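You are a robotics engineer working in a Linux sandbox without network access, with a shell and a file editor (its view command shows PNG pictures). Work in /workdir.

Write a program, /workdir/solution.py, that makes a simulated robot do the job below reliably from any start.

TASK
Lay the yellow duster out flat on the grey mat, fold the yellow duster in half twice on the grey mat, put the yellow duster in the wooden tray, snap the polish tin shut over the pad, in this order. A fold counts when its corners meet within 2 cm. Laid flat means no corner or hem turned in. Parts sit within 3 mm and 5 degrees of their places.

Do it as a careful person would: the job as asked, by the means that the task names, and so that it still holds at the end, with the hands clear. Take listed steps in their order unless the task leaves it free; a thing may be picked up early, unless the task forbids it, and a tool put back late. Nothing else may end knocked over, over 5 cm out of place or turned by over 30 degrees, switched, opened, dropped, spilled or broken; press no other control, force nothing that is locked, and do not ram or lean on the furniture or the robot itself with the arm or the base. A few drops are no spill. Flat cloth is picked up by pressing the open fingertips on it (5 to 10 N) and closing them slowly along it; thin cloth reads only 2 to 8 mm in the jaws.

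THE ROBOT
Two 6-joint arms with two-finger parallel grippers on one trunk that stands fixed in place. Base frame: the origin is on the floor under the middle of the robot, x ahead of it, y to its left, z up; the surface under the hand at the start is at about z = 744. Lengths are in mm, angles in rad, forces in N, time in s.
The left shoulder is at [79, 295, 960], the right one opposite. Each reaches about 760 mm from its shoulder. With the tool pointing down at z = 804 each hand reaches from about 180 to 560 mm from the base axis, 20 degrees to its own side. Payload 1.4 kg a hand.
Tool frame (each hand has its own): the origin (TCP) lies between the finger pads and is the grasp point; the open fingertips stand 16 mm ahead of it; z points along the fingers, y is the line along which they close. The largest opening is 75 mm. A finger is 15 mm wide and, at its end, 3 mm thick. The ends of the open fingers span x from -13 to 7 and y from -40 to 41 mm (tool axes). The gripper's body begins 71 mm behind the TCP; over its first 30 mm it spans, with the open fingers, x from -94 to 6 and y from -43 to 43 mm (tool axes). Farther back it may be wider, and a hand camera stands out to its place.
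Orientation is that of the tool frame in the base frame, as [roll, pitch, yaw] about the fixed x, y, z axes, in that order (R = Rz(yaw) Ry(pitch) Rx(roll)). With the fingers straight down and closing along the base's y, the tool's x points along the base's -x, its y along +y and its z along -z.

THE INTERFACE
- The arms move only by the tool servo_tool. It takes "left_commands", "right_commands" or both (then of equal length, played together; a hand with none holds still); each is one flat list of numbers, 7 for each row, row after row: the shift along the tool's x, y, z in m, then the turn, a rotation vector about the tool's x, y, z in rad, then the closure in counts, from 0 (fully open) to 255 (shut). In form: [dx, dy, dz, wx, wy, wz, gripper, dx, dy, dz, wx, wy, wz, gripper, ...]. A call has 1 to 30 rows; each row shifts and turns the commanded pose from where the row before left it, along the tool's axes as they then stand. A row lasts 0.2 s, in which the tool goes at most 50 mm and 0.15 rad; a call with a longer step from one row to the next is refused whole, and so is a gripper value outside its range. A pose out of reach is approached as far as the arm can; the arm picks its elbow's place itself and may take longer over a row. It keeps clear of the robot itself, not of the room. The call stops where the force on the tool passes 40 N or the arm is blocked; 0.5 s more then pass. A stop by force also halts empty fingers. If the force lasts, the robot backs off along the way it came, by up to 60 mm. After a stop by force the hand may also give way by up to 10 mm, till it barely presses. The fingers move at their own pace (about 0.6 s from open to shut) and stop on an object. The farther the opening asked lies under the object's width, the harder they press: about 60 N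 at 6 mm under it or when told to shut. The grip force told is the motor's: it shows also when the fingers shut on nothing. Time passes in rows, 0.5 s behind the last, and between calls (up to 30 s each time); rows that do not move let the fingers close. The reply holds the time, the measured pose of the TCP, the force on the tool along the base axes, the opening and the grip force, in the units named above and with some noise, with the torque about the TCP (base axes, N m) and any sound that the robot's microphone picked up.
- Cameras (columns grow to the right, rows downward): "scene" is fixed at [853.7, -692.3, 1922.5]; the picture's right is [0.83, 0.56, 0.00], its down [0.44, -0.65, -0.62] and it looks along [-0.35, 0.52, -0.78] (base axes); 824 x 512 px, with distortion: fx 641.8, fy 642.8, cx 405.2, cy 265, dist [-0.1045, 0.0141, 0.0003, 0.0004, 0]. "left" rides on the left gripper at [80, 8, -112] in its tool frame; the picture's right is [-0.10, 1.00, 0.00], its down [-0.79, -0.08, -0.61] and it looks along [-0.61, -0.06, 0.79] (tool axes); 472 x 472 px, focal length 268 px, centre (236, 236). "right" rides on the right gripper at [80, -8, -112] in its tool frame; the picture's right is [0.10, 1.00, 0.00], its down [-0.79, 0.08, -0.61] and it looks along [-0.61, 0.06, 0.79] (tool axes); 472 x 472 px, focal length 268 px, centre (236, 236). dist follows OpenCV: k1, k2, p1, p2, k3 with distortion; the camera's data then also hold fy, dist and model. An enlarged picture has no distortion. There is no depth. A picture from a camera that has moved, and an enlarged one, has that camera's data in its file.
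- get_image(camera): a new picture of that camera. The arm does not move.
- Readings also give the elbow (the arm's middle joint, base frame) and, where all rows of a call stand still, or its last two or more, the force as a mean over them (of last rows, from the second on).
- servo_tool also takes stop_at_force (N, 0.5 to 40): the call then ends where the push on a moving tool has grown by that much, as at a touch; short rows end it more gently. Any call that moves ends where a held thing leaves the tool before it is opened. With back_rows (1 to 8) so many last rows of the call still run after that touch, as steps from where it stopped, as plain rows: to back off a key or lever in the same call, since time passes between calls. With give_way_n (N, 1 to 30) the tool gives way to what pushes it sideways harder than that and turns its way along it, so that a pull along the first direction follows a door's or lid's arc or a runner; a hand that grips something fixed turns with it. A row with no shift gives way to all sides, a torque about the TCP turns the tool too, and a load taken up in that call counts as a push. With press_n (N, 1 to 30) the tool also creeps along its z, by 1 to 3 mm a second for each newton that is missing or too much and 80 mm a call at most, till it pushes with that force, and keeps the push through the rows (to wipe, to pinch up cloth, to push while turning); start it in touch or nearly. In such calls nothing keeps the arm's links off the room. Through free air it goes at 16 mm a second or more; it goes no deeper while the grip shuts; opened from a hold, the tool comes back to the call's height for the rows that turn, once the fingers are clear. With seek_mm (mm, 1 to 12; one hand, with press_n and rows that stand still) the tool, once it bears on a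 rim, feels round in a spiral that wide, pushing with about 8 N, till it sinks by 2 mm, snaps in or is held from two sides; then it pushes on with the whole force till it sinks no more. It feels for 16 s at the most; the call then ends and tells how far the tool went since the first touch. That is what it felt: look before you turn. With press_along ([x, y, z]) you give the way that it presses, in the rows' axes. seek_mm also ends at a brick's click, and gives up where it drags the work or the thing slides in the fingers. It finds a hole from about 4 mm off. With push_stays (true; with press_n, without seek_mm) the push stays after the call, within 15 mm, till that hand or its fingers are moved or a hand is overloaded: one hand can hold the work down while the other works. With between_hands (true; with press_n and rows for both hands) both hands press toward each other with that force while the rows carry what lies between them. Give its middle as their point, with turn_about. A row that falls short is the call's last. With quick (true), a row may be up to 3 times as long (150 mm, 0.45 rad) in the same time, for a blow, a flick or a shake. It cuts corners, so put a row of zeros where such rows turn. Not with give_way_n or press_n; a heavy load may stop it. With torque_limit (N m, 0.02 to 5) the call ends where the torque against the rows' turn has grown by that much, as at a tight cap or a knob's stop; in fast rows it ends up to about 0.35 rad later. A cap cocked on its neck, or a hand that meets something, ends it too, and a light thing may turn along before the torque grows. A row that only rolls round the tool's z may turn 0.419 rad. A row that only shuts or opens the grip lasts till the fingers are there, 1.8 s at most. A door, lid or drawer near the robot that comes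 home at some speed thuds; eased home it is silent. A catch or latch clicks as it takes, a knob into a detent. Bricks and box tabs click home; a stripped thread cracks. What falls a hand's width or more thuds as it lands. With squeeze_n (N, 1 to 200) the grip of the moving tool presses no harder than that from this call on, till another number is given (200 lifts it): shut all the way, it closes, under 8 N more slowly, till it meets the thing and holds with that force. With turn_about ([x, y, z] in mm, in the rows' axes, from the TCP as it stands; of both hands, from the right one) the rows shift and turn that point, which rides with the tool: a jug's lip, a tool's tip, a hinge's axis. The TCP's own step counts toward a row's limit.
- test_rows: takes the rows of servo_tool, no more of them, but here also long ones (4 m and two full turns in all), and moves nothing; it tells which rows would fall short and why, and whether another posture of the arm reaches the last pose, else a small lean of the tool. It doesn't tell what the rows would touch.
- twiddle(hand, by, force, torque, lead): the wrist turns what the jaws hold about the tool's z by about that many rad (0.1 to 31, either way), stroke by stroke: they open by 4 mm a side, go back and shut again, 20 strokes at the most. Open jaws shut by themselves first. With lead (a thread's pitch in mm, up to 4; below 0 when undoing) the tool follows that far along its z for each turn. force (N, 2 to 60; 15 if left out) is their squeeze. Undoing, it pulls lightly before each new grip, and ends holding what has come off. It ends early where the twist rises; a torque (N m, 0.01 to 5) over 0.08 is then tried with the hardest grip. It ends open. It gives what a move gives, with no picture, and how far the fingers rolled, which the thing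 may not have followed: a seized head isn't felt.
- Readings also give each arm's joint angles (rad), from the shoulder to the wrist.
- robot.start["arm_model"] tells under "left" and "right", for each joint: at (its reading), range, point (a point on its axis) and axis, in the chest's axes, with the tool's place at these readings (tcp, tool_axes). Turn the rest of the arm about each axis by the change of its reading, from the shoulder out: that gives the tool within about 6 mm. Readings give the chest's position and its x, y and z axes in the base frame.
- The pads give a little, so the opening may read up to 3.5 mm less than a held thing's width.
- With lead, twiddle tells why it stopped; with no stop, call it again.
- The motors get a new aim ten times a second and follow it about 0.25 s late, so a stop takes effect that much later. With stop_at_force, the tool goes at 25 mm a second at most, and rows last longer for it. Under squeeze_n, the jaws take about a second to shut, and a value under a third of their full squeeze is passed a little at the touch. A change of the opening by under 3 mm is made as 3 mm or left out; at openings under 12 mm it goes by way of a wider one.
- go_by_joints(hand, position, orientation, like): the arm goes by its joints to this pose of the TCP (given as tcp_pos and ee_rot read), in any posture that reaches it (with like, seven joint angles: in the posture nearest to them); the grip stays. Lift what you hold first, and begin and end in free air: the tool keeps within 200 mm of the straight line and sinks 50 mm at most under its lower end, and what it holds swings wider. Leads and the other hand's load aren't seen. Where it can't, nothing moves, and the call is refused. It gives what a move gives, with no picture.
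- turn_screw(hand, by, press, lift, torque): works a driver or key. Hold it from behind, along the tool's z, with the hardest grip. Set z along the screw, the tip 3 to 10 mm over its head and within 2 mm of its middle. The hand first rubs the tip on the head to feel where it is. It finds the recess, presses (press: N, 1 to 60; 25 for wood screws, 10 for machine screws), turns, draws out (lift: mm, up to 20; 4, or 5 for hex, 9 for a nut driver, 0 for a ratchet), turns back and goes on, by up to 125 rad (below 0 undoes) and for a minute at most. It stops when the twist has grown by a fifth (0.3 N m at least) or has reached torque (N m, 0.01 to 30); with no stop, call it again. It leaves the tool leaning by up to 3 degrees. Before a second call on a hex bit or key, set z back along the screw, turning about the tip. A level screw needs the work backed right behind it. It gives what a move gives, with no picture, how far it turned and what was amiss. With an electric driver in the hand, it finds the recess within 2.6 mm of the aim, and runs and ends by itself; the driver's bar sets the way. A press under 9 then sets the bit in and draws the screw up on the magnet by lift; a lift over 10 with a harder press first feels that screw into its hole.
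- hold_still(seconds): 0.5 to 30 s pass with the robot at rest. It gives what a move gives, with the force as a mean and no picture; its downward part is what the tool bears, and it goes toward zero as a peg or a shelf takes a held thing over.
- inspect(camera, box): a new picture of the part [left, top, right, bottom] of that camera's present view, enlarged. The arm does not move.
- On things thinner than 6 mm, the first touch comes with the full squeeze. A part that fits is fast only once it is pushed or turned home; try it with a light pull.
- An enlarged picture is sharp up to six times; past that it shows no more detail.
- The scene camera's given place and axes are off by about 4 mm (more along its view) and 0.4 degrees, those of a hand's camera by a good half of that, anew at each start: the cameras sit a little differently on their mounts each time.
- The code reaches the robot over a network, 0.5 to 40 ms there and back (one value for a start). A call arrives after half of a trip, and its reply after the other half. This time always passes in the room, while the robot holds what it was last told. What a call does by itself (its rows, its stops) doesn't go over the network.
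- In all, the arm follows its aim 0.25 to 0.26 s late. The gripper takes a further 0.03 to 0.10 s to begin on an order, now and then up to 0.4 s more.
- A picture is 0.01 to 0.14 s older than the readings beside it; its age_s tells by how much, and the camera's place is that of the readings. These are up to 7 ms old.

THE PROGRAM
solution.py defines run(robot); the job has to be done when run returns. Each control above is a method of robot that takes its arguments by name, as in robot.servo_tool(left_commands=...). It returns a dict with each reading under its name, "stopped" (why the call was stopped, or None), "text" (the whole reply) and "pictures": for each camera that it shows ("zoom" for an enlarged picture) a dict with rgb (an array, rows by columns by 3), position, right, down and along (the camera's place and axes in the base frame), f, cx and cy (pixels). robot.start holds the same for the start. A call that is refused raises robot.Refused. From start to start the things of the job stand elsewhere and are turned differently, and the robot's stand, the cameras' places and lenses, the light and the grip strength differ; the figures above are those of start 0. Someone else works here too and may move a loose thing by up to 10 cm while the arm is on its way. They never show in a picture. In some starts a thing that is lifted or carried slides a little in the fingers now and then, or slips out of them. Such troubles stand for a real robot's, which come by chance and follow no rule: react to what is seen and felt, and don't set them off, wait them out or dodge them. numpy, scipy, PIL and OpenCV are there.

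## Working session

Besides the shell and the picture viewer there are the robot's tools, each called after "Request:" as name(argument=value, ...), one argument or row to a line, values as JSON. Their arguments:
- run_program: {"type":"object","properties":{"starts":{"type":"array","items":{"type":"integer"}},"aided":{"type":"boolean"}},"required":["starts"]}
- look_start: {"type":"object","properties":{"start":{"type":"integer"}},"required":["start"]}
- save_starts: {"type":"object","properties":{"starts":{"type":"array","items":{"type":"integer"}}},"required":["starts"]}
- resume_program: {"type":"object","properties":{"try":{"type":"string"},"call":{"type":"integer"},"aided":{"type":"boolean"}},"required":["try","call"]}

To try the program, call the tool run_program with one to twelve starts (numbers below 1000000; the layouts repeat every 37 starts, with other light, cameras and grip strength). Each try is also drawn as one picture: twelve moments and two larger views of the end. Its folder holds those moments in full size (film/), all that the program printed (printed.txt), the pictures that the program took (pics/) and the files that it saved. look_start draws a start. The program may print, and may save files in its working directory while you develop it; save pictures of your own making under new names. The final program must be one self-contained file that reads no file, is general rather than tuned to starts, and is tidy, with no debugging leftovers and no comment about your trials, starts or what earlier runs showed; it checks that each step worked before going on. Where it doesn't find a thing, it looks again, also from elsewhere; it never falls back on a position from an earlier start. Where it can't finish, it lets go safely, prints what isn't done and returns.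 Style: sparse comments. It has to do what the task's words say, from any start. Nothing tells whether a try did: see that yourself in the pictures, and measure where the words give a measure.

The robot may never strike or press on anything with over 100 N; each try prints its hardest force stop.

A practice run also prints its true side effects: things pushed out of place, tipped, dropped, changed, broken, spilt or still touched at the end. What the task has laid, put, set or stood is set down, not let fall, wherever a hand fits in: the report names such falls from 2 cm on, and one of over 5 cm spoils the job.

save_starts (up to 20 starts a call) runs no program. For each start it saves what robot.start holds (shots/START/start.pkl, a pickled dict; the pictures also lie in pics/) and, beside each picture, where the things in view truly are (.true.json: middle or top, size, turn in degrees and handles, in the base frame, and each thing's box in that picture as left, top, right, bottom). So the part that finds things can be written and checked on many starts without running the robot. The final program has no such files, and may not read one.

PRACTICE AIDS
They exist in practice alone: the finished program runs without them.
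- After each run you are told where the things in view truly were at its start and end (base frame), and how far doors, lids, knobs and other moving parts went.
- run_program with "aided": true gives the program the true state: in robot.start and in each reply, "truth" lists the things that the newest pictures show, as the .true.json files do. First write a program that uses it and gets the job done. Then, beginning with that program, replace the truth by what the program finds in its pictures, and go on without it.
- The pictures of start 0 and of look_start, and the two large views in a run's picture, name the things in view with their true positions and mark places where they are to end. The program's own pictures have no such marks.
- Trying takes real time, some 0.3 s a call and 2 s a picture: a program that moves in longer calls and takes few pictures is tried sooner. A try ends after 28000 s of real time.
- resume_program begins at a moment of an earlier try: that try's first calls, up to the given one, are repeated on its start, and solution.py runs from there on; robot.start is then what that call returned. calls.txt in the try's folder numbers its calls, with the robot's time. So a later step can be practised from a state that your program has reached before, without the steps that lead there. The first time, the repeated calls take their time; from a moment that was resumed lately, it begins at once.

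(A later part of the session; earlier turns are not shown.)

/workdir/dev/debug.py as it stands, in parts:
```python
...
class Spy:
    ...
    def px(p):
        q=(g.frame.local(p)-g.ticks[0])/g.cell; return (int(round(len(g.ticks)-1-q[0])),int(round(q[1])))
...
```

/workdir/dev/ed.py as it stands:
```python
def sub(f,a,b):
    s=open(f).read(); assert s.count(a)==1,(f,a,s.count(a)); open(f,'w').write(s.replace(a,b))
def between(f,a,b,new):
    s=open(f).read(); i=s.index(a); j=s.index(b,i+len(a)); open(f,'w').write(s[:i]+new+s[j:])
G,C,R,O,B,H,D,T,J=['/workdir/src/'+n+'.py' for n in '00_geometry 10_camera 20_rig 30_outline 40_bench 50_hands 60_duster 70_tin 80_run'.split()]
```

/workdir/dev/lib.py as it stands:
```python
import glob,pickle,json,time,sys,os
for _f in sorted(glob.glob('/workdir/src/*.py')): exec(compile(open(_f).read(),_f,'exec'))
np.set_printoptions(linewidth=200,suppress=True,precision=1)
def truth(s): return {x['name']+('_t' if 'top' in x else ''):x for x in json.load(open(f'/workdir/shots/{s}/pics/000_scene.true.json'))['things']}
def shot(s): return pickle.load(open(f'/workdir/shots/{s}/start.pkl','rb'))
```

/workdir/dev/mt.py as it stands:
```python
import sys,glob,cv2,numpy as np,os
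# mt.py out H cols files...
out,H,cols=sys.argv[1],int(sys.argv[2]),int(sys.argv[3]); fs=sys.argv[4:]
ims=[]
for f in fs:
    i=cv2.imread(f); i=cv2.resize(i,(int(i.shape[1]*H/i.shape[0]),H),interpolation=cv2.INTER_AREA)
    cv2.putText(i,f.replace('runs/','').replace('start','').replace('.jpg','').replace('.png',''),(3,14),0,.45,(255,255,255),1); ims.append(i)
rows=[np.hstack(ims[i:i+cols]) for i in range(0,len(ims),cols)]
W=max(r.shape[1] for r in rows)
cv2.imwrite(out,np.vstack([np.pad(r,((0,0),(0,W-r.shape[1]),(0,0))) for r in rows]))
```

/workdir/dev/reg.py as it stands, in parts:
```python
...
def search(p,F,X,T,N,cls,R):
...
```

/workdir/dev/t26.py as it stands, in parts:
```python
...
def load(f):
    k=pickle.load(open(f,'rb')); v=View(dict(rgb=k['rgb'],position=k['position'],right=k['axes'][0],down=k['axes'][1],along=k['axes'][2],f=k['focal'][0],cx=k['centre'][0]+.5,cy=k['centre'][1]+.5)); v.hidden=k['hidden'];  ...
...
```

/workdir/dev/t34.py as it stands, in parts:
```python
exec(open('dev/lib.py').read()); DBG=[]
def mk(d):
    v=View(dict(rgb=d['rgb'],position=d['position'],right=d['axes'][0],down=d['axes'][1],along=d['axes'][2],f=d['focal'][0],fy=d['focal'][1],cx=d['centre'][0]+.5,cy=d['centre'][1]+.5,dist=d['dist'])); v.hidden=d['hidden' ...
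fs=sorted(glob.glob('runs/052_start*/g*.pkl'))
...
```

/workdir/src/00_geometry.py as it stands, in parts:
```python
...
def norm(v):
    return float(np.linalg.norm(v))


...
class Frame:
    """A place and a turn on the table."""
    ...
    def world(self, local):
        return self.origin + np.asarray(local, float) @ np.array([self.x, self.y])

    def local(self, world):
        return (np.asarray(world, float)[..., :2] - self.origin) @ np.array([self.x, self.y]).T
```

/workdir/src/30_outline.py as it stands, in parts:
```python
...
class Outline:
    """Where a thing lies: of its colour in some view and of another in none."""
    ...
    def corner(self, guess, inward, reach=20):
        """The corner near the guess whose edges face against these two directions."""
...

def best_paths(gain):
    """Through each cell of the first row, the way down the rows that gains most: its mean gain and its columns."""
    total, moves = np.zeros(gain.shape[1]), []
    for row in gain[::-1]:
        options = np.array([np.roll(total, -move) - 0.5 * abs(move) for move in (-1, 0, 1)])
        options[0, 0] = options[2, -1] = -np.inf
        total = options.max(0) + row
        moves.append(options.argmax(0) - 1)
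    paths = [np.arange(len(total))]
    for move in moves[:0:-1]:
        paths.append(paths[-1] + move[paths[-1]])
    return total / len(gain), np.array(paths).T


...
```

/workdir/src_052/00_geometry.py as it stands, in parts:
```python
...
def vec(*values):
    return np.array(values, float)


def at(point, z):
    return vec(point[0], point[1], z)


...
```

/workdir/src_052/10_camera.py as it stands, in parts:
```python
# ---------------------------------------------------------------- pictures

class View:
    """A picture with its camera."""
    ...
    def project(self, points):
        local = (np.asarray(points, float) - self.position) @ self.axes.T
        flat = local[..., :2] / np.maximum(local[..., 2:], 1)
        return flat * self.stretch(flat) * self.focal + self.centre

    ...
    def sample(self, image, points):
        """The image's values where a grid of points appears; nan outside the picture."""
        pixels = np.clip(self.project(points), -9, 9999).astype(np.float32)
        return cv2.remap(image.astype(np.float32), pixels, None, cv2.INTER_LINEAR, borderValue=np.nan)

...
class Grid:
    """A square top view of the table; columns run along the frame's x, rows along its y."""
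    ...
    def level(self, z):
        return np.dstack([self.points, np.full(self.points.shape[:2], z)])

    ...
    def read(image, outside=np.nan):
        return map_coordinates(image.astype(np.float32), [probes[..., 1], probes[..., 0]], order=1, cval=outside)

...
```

View /workdir/view/a.jpg

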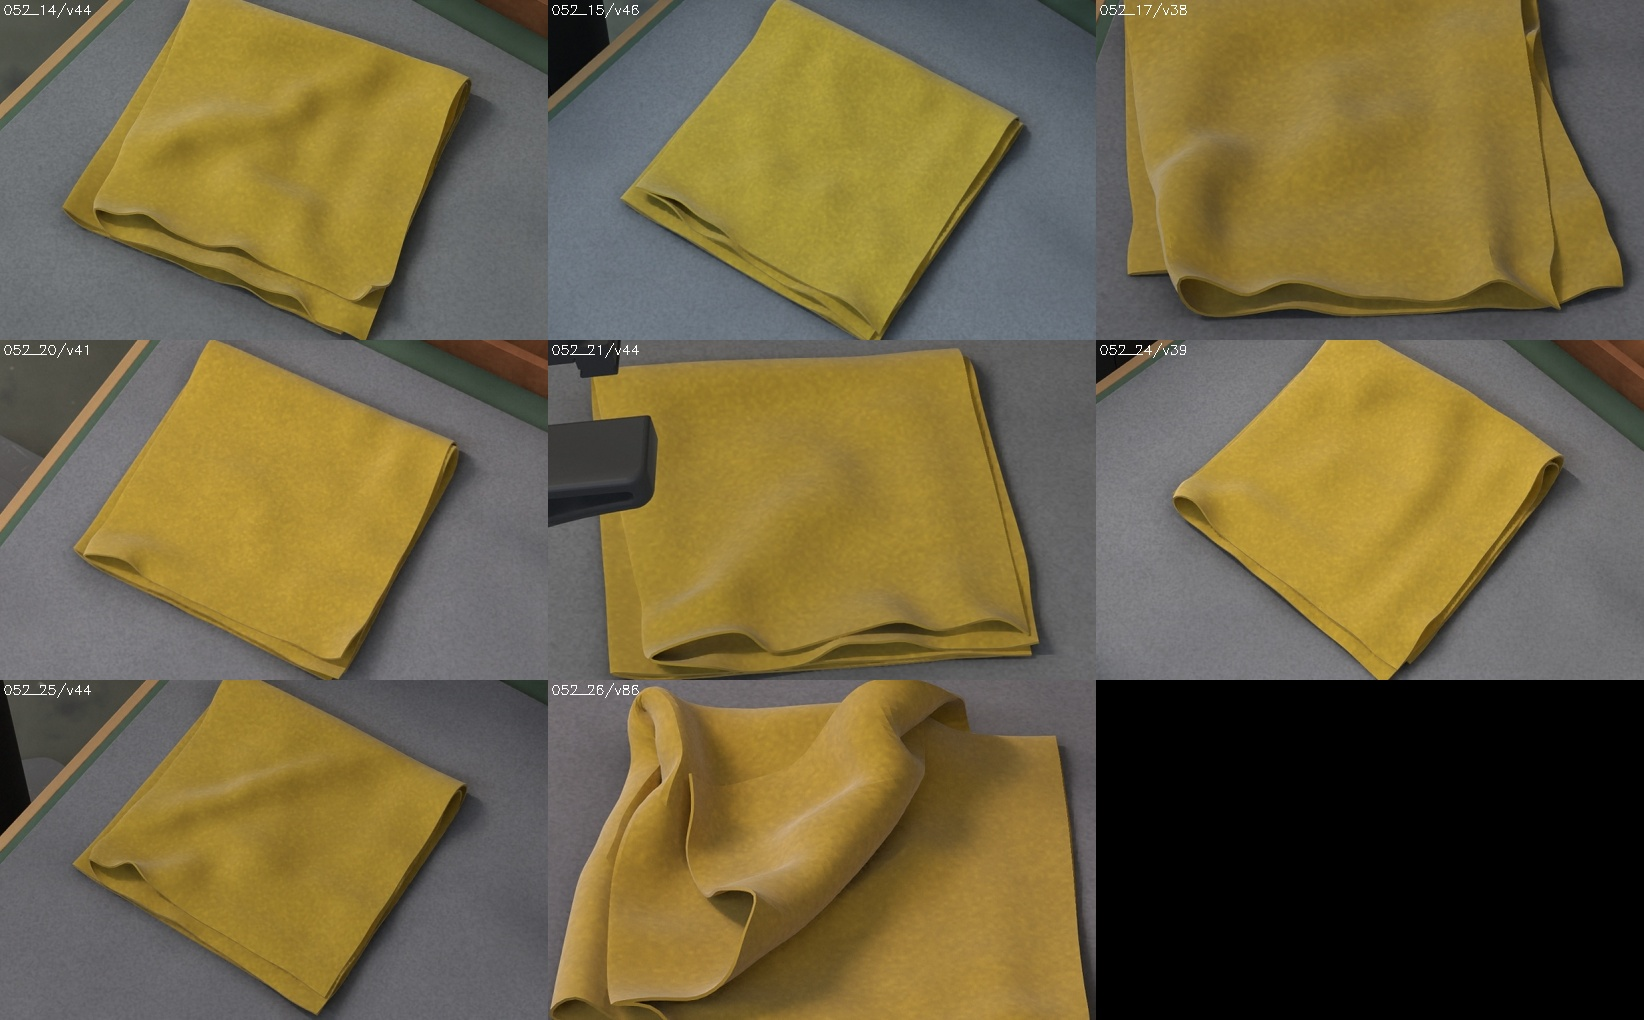

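```bash
cd /workdir; python3 - <<'E'
exec(open('dev/lib.py').read())
o=[]
for s in sorted(os.listdir('shots'),key=int):
    t=truth(s); m=[v for k,v in t.items() if 'mat' in k][0]; c=np.array(m.get('centre') or m.get('top'))
    p=shot(s)['pictures']['scene']; F=Frame(c,np.radians(-45) if s=='28' else 0); e=np.array(p['position'])
    v=View(p); px=v.project(at(F.world((100,310)),750))
    o.append(f"{s}:{F.local(e).round().astype(int).tolist()}z{e[2]-744:.0f} f{p['f']:.0f} {px.round().astype(int).tolist()}".replace(', ',','))
for i in range(0,37,3): print(' | '.join(o[i:i+3]))
E
for s in 15 25 20; do grep -E "t=[0-9]" runs/052_start$s/log.txt | grep -v VIEW | tail -1 | cut -c1-60; awk '/^  #/{l=$1" "$3" "$4} /^(LAY out|FLAT|STRIP|PACK|STOWED|TIN|PIN|ENDS g)/{printf "%s %s; ",$1,l}' runs/052_start$s/log.txt; echo; done
```

```text
0:[309,-517]z1178 f642 [535,310] | 1:[318,-617]z1109 f642 [528,296] | 2:[256,-386]z839 f584 [573,331]
3:[327,-415]z1214 f642 [540,331] | 4:[38,-901]z870 f642 [516,254] | 5:[46,-905]z884 f642 [505,232]
6:[317,524]z902 f464 [389,384] | 7:[184,-525]z722 f585 [559,276] | 8:[122,-914]z823 f642 [522,250]
9:[292,509]z924 f454 [395,384] | 10:[239,-508]z718 f560 [552,303] | 11:[-2,-675]z612 f572 [546,245]
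12:[302,-296]z893 f574 [572,338] | 13:[308,-217]z916 f550 [565,346] | 14:[248,-380]z861 f569 [561,328]
15:[247,-351]z875 f620 [586,321] | 16:[333,-241]z896 f524 [560,357] | 17:[-10,-620]z680 f534 [533,244]
18:[51,-355]z936 f505 [537,271] | 19:[-18,-472]z879 f513 [534,244] | 20:[146,-358]z913 f530 [550,304]
21:[-120,-552]z764 f539 [532,205] | 22:[166,-527]z731 f610 [579,268] | 23:[83,-577]z697 f564 [549,251]
24:[307,-297]z874 f568 [570,339] | 25:[198,-366]z880 f575 [568,312] | 26:[330,-863]z806 f642 [530,294]
27:[161,-454]z824 f531 [545,291] | 28:[332,-308]z821 f557 [600,352] | 29:[119,-618]z624 f576 [555,264]
30:[248,-394]z849 f642 [586,280] | 31:[213,-320]z936 f584 [572,324] | 32:[203,-290]z940 f557 [554,326]
33:[312,-267]z908 f568 [565,342] | 34:[237,-278]z920 f558 [572,332] | 35:[3,-496]z811 f532 [539,234]
36:[322,-304]z860 f642 [596,302]
  #460 servo_tool t=598.6 w=1224 14  l[316, 332, 1056] F[0, 
LAY #139 t=177.2 w=441; FLAT #205 t=253.8 w=588; STRIP #232 t=292.8 w=693; ENDS #267 t=332.9 w=828; PIN #277 t=347.2 w=879; PACK #318 t=417.5 w=992; STOWED #341 t=443.3 w=1052; 
  #411 servo_tool t=495.9 w=1129 6  l[323, 332, 1061] F[-1, 
LAY #102 t=126.0 w=335; FLAT #168 t=204.3 w=484; STRIP #193 t=235.3 w=570; ENDS #242 t=286.9 w=754; PIN #251 t=300.1 w=802; PACK #293 t=371.3 w=959; STOWED #318 t=399.4 w=1034; TIN #411 t=495.9 w=1129; 
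  #436 servo_tool t=526.4 w=1092 9  l[325, 325, 1060] F[-1, 
LAY #111 t=132.8 w=327; FLAT #177 t=211.7 w=479; STRIP #203 t=245.4 w=564; ENDS #238 t=284.7 w=690; PIN #248 t=298.6 w=740; PACK #290 t=365.6 w=881; STOWED #313 t=392.1 w=953; TIN #436 t=526.4 w=1092; 
```

```bash
cd /workdir; cat > dev/fl.py <<'E'
import sys,re,glob,numpy as np
for run in sys.argv[1:]:
  for d in sorted(glob.glob(f'runs/{run}_start*')):
    last=None; flat=None
    for l in open(d+'/log.txt'):
        if l.startswith('VIEW'): last=l
        m=re.search(r'TRUE (\[\[.*?\]\]) pairs (\[.*?\]) all (\d+)',l)
        if l.startswith('FLAT') and m:
            C=np.array(eval(m.group(1))); 
            flat=f"{d[5:]} v{last.split()[1]} open={last.split('open')[1].split()[0]} dent {float(re.search(r'dent (\S+)',l).group(1)):.0f} z {(C[:,2]-744).tolist()} sides {np.linalg.norm(C-np.roll(C,1,0),axis=1).round().astype(int).tolist()} top {int(l.split()[-1].split('.')[0])-744}"
        if l.startswith('STRIP') and flat and m:
            print(flat,'=> strip',sorted(set(np.array(m.group(2)[1:-1].split(),float).astype(int).tolist())),'d%d'%float(re.search(r'dent (\S+)',l).group(1))); flat=None
E
python3 dev/fl.py 052 051 050 049 048 047 046 045 | cut -c1-130 | tail -50
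```

```text
052_start12 v22 open=1.0 dent 7 z [1, 1, 1, 10] sides [348, 354, 359, 355] top 10 => strip [3, 12] d7
052_start13 v51 open=0.98 dent 5 z [2, 1, 8, 2] sides [358, 346, 347, 355] top 13 => strip [22, 34] d26
052_start14 v24 open=0.97 dent 10 z [7, 2, 1, 8] sides [341, 350, 349, 338] top 9 => strip [10, 24] d5
052_start15 v26 open=0.99 dent 5 z [1, 4, 1, 6] sides [352, 346, 357, 358] top 9 => strip [4, 8] d11
052_start17 v18 open=0.99 dent 10 z [1, 4, 1, 7] sides [350, 358, 352, 344] top 9 => strip [8, 28] d18
052_start20 v21 open=1.0 dent 6 z [2, 1, 1, 2] sides [357, 358, 354, 342] top 10 => strip [2, 4] d6
052_start21 v24 open=0.98 dent 8 z [1, 1, 1, 5] sides [343, 355, 359, 351] top 11 => strip [2, 7] d9
052_start24 v21 open=0.98 dent 7 z [9, 2, 1, 1] sides [348, 354, 350, 351] top 14 => strip [6, 14] d9
052_start25 v21 open=1.0 dent 4 z [2, 9, 1, 1] sides [356, 346, 352, 359] top 9 => strip [3, 15] d3
052_start26 v66 open=0.98 dent 8 z [3, 4, 12, 1] sides [358, 351, 347, 350] top 17 => strip [8, 14] d5
052_start6 v21 open=1.0 dent 5 z [1, 1, 1, 4] sides [346, 354, 359, 358] top 10 => strip [6] d5
052_start7 v23 open=0.99 dent 9 z [1, 1, 1, 1] sides [351, 341, 356, 358] top 9 => strip [8, 11] d9
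```

```bash
cd /workdir; cp -r src src_062; cat > /tmp/e1.py <<'E'
import sys; sys.path.insert(0,'dev')
from ed import *
s=open(O).read(); i=s.index('def best_paths(gain):')
open(O,'w').write(s[:i]+'''def best_path(gain):
    """The columns of the way down the rows that gains most, and its mean gain."""
    total, moves = np.zeros(gain.shape[1]), []
    for row in gain[::-1]:
        options = np.array([np.roll(total, -move) - 0.5 * abs(move) for move in (-1, 0, 1)])
        options[0, 0] = options[2, -1] = -np.inf
        total = options.max(0) + row
        moves.append(options.argmax(0) - 1)
    path = [total.argmax()]
    for move in moves[:0:-1]:
        path.append(path[-1] + move[path[-1]])
    return np.array(path), total.max() / len(gain)


def top_edge(view, start, along, inward, z):
    """How far inward of the start the innermost edge runs that shows as a sharp step to a darker outside."""
    cell = 0.5
    ways, depths = np.arange(0, 56, cell), np.arange(-14, 54, cell)
    points = start + ways[:, None, None] * along + depths[:, None] * inward
    points = np.dstack([points, np.full(points.shape[:2], z)])
    light = np.where(view.sample(view.hidden, points) < 0.5, view.sample(view.light, points), np.nan)
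    fine, broad = (gaussian_filter(light, (1.5, width), order=(0, 1)) for width in (0.8, 3))
    step = np.nan_to_num(fine - broad)
    gain = np.clip(step / (1.5 * np.median(abs(step[:, depths > 20])) + 1e-4), -1, 5)
    places = []
    for _ in range(5):
        path, sharpness = best_path(gain)
        DBG.append((points[np.arange(len(path)), path], sharpness, np.percentile(depths[path[:50]], 25))) #dev
        if sharpness < 2.4:
            break
        places.append(np.percentile(depths[path[:50]], 25))
        gain[abs(np.arange(len(depths)) - path[:, None]) < 4] = -1
    return max(places, default=0.0)


''')
E
python3 /tmp/e1.py; cat > dev/t33.py <<'E'
exec(open('dev/lib.py').read()); DBG=[]
def mk(d):
    v=View(dict(rgb=d['rgb'],position=d['position'],right=d['axes'][0],down=d['axes'][1],along=d['axes'][2],f=d['focal'][0],fy=d['focal'][1],cx=d['centre'][0]+.5,cy=d['centre'][1]+.5,dist=d['dist'])); v.hidden=d['hidden']; return v
ims=[]
for f in '14/g40 15/g42 17/g34 20/g37 21/g40 24/g37 25/g40 26/g82 15/g49 15/g50 24/g42 20/g38'.split():
    g=pickle.load(open('runs/052_start'+f+'.pkl','rb')); v=mk(g['views'][1]); K=Frame(*g['corner'])
    inward=np.array([-K.x,K.y]); o=Outline(K,[mk(g['views'][0])],z=751)
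    B=o.corner(K.origin,inward)
    DBG.clear()
    y=top_edge(v,B+12*inward[0],*inward,751); n=len(DBG); x=top_edge(v,B+(y+6)*inward[1],*inward[::-1],751)
    grid=Grid(Frame(K.world((-30,25)),K.yaw),65,0.4); Lv=grid.level(751)
    im=np.nan_to_num(np.dstack([v.sample(v.rgb[...,i],Lv) for i in (2,1,0)])); im=np.ascontiguousarray(np.clip(im*1.25,0,255).astype(np.uint8))
    px=lambda p:tuple(int(x) for x in (grid.frame.local(p)-grid.ticks[0])/grid.cell)
    for pts,s,p in DBG:
        for q in pts[::4]: cv2.circle(im,px(q),0,(0,0,255) if s>=2.4 else (255,0,0))
    print(f,*[f'{p:.0f}:{s:.1f}' for _,s,p in DBG[:n]],'|',*[f'{p:.0f}:{s:.1f}' for _,s,p in DBG[n:]])
    cv2.circle(im,px(B),3,(255,0,0),-1); cv2.circle(im,px(B+vec(x,y)@inward),3,(0,0,255),-1)
    im=np.ascontiguousarray(im[::-1]); L=g['L']; cv2.putText(im,f+f' {-x:.0f},{y:.0f} '+str((L[3]-L[:3]).round().astype(int)[:,:2].tolist()).replace(' ',''),(3,14),0,.4,(255,255,255),1); ims.append(im)
cv2.imwrite('view/a.jpg',np.vstack([np.hstack(ims[i:i+4]) for i in (0,4,8)]))
E
python3 dev/t33.py
```

```text
14/g40 -2:5.0 20:5.0 2:4.9 -6:3.5 17:2.5 | -2:4.9 -5:2.2
15/g42 -1:4.4 14:4.2 4:4.2 1:3.6 10:2.2 | -2:5.0 3:5.0 0:2.4 -9:2.0
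17/g34 -10:1.7 | 20:5.0 -3:4.9 16:2.6 -11:2.1
20/g37 -0:5.0 3:5.0 18:4.7 -6:2.5 14:2.3 | -0:5.0 -2:3.1 -10:2.0
21/g40 -0:5.0 4:4.9 14:4.9 10:4.1 -5:4.0 | 6:5.0 -1:5.0 -8:3.2 -11:1.8
24/g37 8:5.0 -2:5.0 -8:3.3 4:3.1 -11:2.0 | 4:5.0 -0:5.0 -9:3.0 -12:1.6
25/g40 12:5.0 -0:4.4 -6:2.6 30:1.5 | 12:5.0 -0:5.0 2:5.0 8:3.9 -10:2.4
26/g82 -2:5.0 -6:4.5 -2:3.3 -10:2.0 | -2:5.0 -7:2.9 9:1.6
15/g49 24:5.0 0:3.5 -10:2.3 | -0:5.0 -10:2.0
15/g50 14:3.7 -10:2.4 | -1:5.0 -12:2.6 -8:1.5
24/g42 18:2.8 -2:2.2 | 0:5.0 8:2.0
20/g38 -1:5.0 2:5.0 12:5.0 -5:2.7 9:2.6 | -1:5.0 4:5.0 1:2.2
```

View /workdir/view/a.jpg

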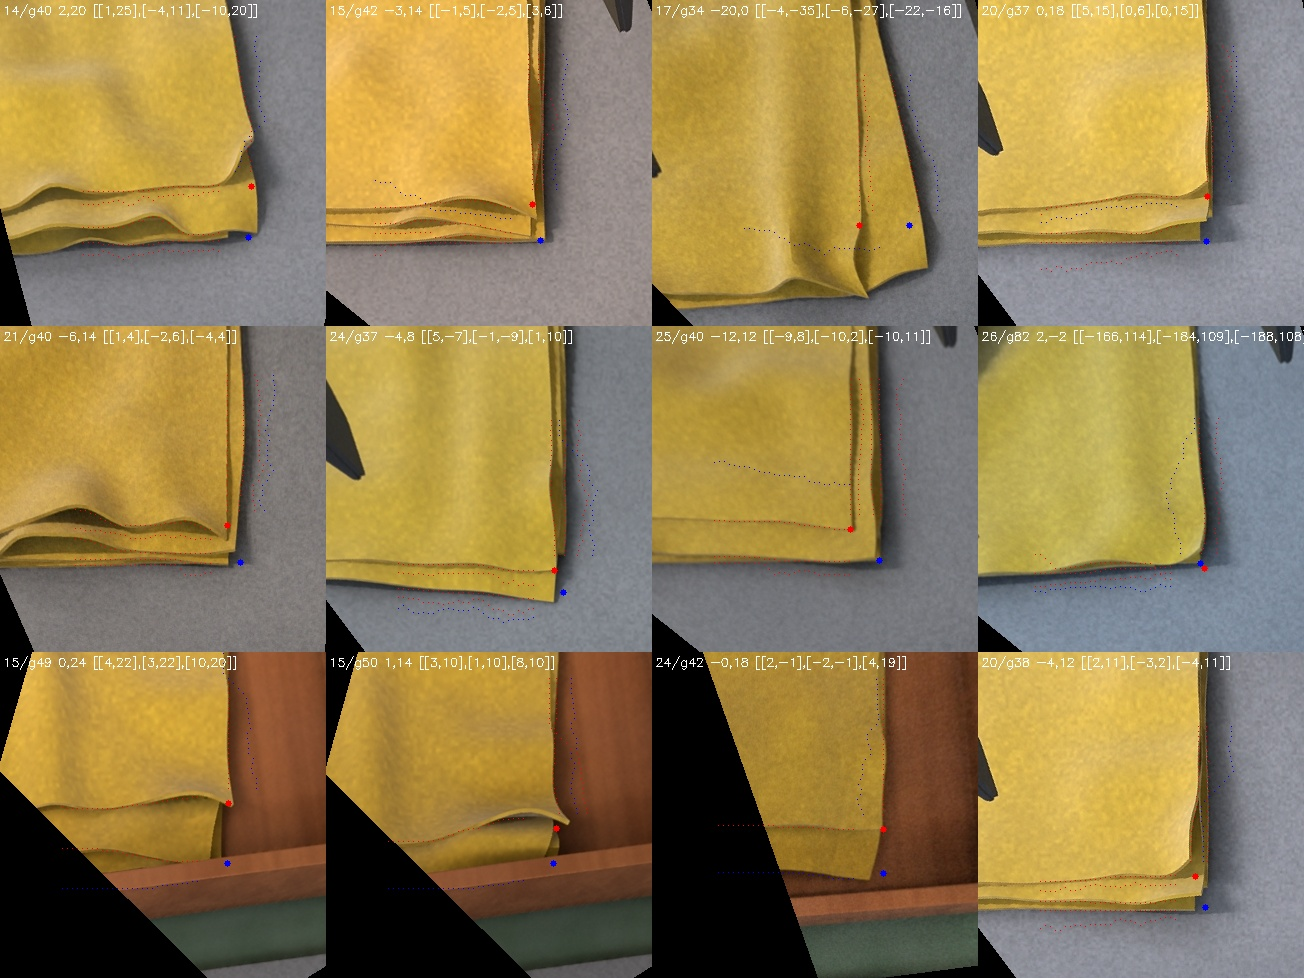

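```bash
cd /workdir; python3 - <<'E'
import numpy as np
def sim(tray,offs,L):
    p=np.array([388.,10.]); q=p-[0,L]
    for y,o in zip((-165,-120,-70,-10,35,90),offs):
        g=np.array(tray)+[o,y]
        for t in np.linspace(0,1,50):
            r=p+(g-p)*t; d=r-q
            if np.linalg.norm(d)>L: q=r-d/np.linalg.norm(d)*L
        p=g
    d=p-q; return round(float(np.degrees(np.arctan2(d[0],d[1]))),1)
for tray in ((510,270),(560,220),(560,270),(610,170),(610,320)):
    dx=tray[0]-388
    print(tray,[[sim(tray,np.array(o)*dx,L) for L in (100,130)] for o in ([0]*6,(.2,.16,.08,.02,0,0),(.2,.2,.15,.08,.03,0))])
E
grep -h "^TRAY" runs/052*/log.txt | cut -c1-170 | head -8; grep -B3 -A12 "^PIN" runs/052_start6/log.txt | cut -c1-200 | tail -14
```

```text
(510, 270) [[3.3, 5.1], [0.9, 2.9], [-1.3, 1.2]]
(560, 220) [[5.2, 8.0], [1.9, 5.0], [-1.2, 2.6]]
(560, 270) [[4.3, 6.9], [0.9, 3.7], [-2.2, 1.2]]
(610, 170) [[7.3, 11.3], [3.1, 7.5], [-1.1, 4.2]]
(610, 320) [[4.4, 7.3], [-0.2, 2.8], [-4.3, -0.3]]
TRAY [566.  221.6] [240.3 241.9 240.1 241. ] 6.1 {'name': 'wooden tray', 'centre': [560.0, 220.0, 755.0], 'size': [240.0, 240.0, 30.0], 'yaw': -90.0, 'tilt': 0, 'foot_top
TRAY [564.6 212. ] [259.5 248.9 259.8 239.5] 5.98 {'name': 'wooden tray', 'centre': [560.0, 220.0, 755.0], 'size': [240.0, 240.0, 30.0], 'yaw': -90.0, 'tilt': 0, 'foot_to
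TRAY [564.3 221.5] [240.4 246.8 239.4 247.6] 8.17 {'name': 'wooden tray', 'centre': [560.0, 220.0, 755.0], 'size': [240.0, 240.0, 30.0], 'yaw': -90.0, 'tilt': 0, 'foot_to
TRAY [520.7 265.1] [241.7 240.9 238.2 239.6] 5.25 {'name': 'wooden tray', 'centre': [510.0, 270.0, 755.0], 'size': [240.0, 240.0, 30.0], 'yaw': -90.0, 'tilt': 0, 'foot_to
TRAY [520.5 256.5] [256.7 238.8 255.9 239. ] 6.08 {'name': 'wooden tray', 'centre': [510.0, 270.0, 755.0], 'size': [240.0, 240.0, 30.0], 'yaw': -90.0, 'tilt': 0, 'foot_to
TRAY [521.4 266.4] [242.8 246.6 241.7 245.6] 6.25 {'name': 'wooden tray', 'centre': [510.0, 270.0, 755.0], 'size': [240.0, 240.0, 30.0], 'yaw': -90.0, 'tilt': 0, 'foot_to
TRAY [569.4 171.1] [241.  239.9 239.5 238.7] 4.93 {'name': 'wooden tray', 'centre': [561.0, 170.0, 755.0], 'size': [240.0, 240.0, 30.0], 'yaw': -90.0, 'tilt': 0, 'foot_to
TRAY [569.5 155.1] [276.  238.8 275.6 237.4] 53.8 {'name': 'wooden tray', 'centre': [561.0, 170.0, 755.0], 'size': [240.0, 240.0, 30.0], 'yaw': -90.0, 'tilt': 0, 'foot_to
VIEW 36 #240 t=300 A=0.20 corners [[509, -124, 746], [505, -131, 747], [499, -103, 767], [498, -103, 765]] open 0.25 top 775.0
PIN -14.27 135.43
  #241 servo_tool t=301.7 w=671 4  l[447, 10, 781] F[0, 0, 0] g1.3
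  #242 servo_tool t=303.2 w=676 5 {'press_n': 8} l[448, 10, 765] F[-1, 0, 3] g1.3
  #243 servo_tool t=304.8 w=682 5 {'press_n': 8} l[447, 10, 763] F[1, -1, 8] g1.1
  #244 servo_tool t=306.3 w=688 5 {'press_n': 22, 'push_stays': True} l[446, 9, 760] F[1, 1, 20] g1.1
  #245 servo_tool t=308.0 w=695 6  r[484, -156, 773] F[1, 0, 0] g15.5
  #246 servo_tool t=310.2 w=702 8  r[484, -85, 817] F[-2, 0, 1] g3.8 right hand out of reach, approached as far as the arm can: row 6 (row 6: the arm would meet the other arm; short by 4.0 mm and 0.01
  #247 servo_tool t=310.9 w=705 3  r[484, -85, 816] F[-2, 0, 1] g3.8 right hand out of reach, approached as far as the arm can: row 1 (row 1: the arm would meet the other arm; short by 4.0 mm and 0.03
  #248 servo_tool t=311.6 w=707 3  r[484, -85, 816] F[-1, -1, 0] g3.8 right hand out of reach, approached as far as the arm can: row 1 (row 1: the arm would meet the other arm; short by 4.0 mm and 0.0
SETBACK the arm was stopped on its way
  #249 servo_tool t=312.6 w=711 1  l[449, -1, 761] F[2, -2, 21] g29.8
  #250 servo_tool t=315.9 w=715 14  l[322, 324, 1061] F[0, 0, 0] g75.0
  #251 servo_tool t=316.8 w=716 1  r[484, -85, 816] F[-1, -1, 1] g29.6
```

```bash
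cd /workdir; cat > dev/fl.py <<'E'
import sys,re,glob,numpy as np
for run in sys.argv[1:]:
  for d in sorted(glob.glob(f'runs/{run}_start*')):
    last=None; flat=None
    for l in open(d+'/log.txt'):
        if l.startswith('VIEW'): last=l
        m=re.search(r'TRUE (\[\[.*?\]\]) pairs (\[.*?\]) all (\d+)',l)
        if l.startswith('FLAT') and m:
            C=np.array(eval(m.group(1))); o=[int(np.argmax((C[:,:2]-C[:,:2].mean(0))@q)) for q in ([-1,1],[-1,-1],[1,-1],[1,1])]; C=C[o]
            flat=f"{d[5:]} v{last.split()[1]} o{last.split('open')[1].split()[0]} d{float(re.search(r'dent (\S+)',l).group(1)):.0f} zNL,NR,FR,FL {(C[:,2]-744).tolist()} N,R,F,L {np.linalg.norm(C-np.roll(C,-1,0),axis=1).round().astype(int).tolist()}"
        if l.startswith('STRIP') and flat and m:
            S=np.array(eval(m.group(1)))[o]
            print(flat.replace(', ',','),'=> L',str((S[3]-S[0]).tolist()).replace(' ',''),S[0,2]-744,'R',str((S[2]-S[1]).tolist()).replace(' ',''),S[1,2]-744,'d%d'%float(re.search(r'dent (\S+)',l).group(1))); flat=None
E
python3 dev/fl.py 052 | cut -c1-150; F=""; for s in 13 14 17 25; do n=$(grep -B40 "^FLAT" runs/052_start$s/log.txt | grep ^VIEW | tail -1| awk '{print $2}'); m=$(grep -B10 "^STRIP" runs/052_start$s/log.txt | grep ^VIEW | tail -1| awk '{print $2}'); F="$F runs/052_start$s/v$n.jpg runs/052_start$s/v$m.jpg"; done; python3 dev/mt.py view/a.jpg 420 4 $F
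```

```text
052_start12 v22 o1.0 d7 zNL,NR,FR,FL [1,1,1,10] N,R,F,L [359,354,348,355] => L [-1,-2,12] 1 R [2,1,2] 1 d7
052_start13 v51 o0.98 d5 zNL,NR,FR,FL [2,2,1,8] N,R,F,L [358,346,347,355] => L [-4,21,7] 1 R [22,26,-3] 4 d26
052_start14 v24 o0.97 d10 zNL,NR,FR,FL [8,1,2,7] N,R,F,L [338,349,350,341] => L [14,16,12] 1 R [6,8,0] 5 d5
052_start15 v26 o0.99 d5 zNL,NR,FR,FL [1,6,1,4] N,R,F,L [358,352,346,357] => L [-1,-6,5] 1 R [1,0,4] 1 d11
052_start17 v18 o0.99 d10 zNL,NR,FR,FL [1,4,1,7] N,R,F,L [358,352,344,350] => L [21,-19,3] 4 R [-2,-8,0] 1 d18
052_start20 v21 o1.0 d6 zNL,NR,FR,FL [2,1,1,2] N,R,F,L [358,354,342,357] => L [1,-1,1] 1 R [0,3,2] 1 d6
052_start21 v24 o0.98 d8 zNL,NR,FR,FL [1,1,1,5] N,R,F,L [359,355,343,351] => L [-1,-3,6] 1 R [2,1,0] 1 d9
052_start24 v21 o0.98 d7 zNL,NR,FR,FL [2,1,1,9] N,R,F,L [350,351,348,354] => L [0,3,14] 2 R [4,4,1] 1 d9
052_start25 v21 o1.0 d4 zNL,NR,FR,FL [1,1,9,2] N,R,F,L [359,352,346,356] => L [1,2,2] 2 R [-4,10,10] 1 d3
052_start26 v66 o0.98 d8 zNL,NR,FR,FL [3,1,12,4] N,R,F,L [358,350,347,351] => L [-4,-1,7] 1 R [-2,5,13] 4 d5
052_start6 v21 o1.0 d5 zNL,NR,FR,FL [1,1,1,4] N,R,F,L [359,354,346,358] => L [1,-2,6] 1 R [4,4,0] 2 d5
052_start7 v23 o0.99 d9 zNL,NR,FR,FL [1,1,1,1] N,R,F,L [358,356,341,351] => L [-10,-4,1] 4 R [2,8,1] 1 d9
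```

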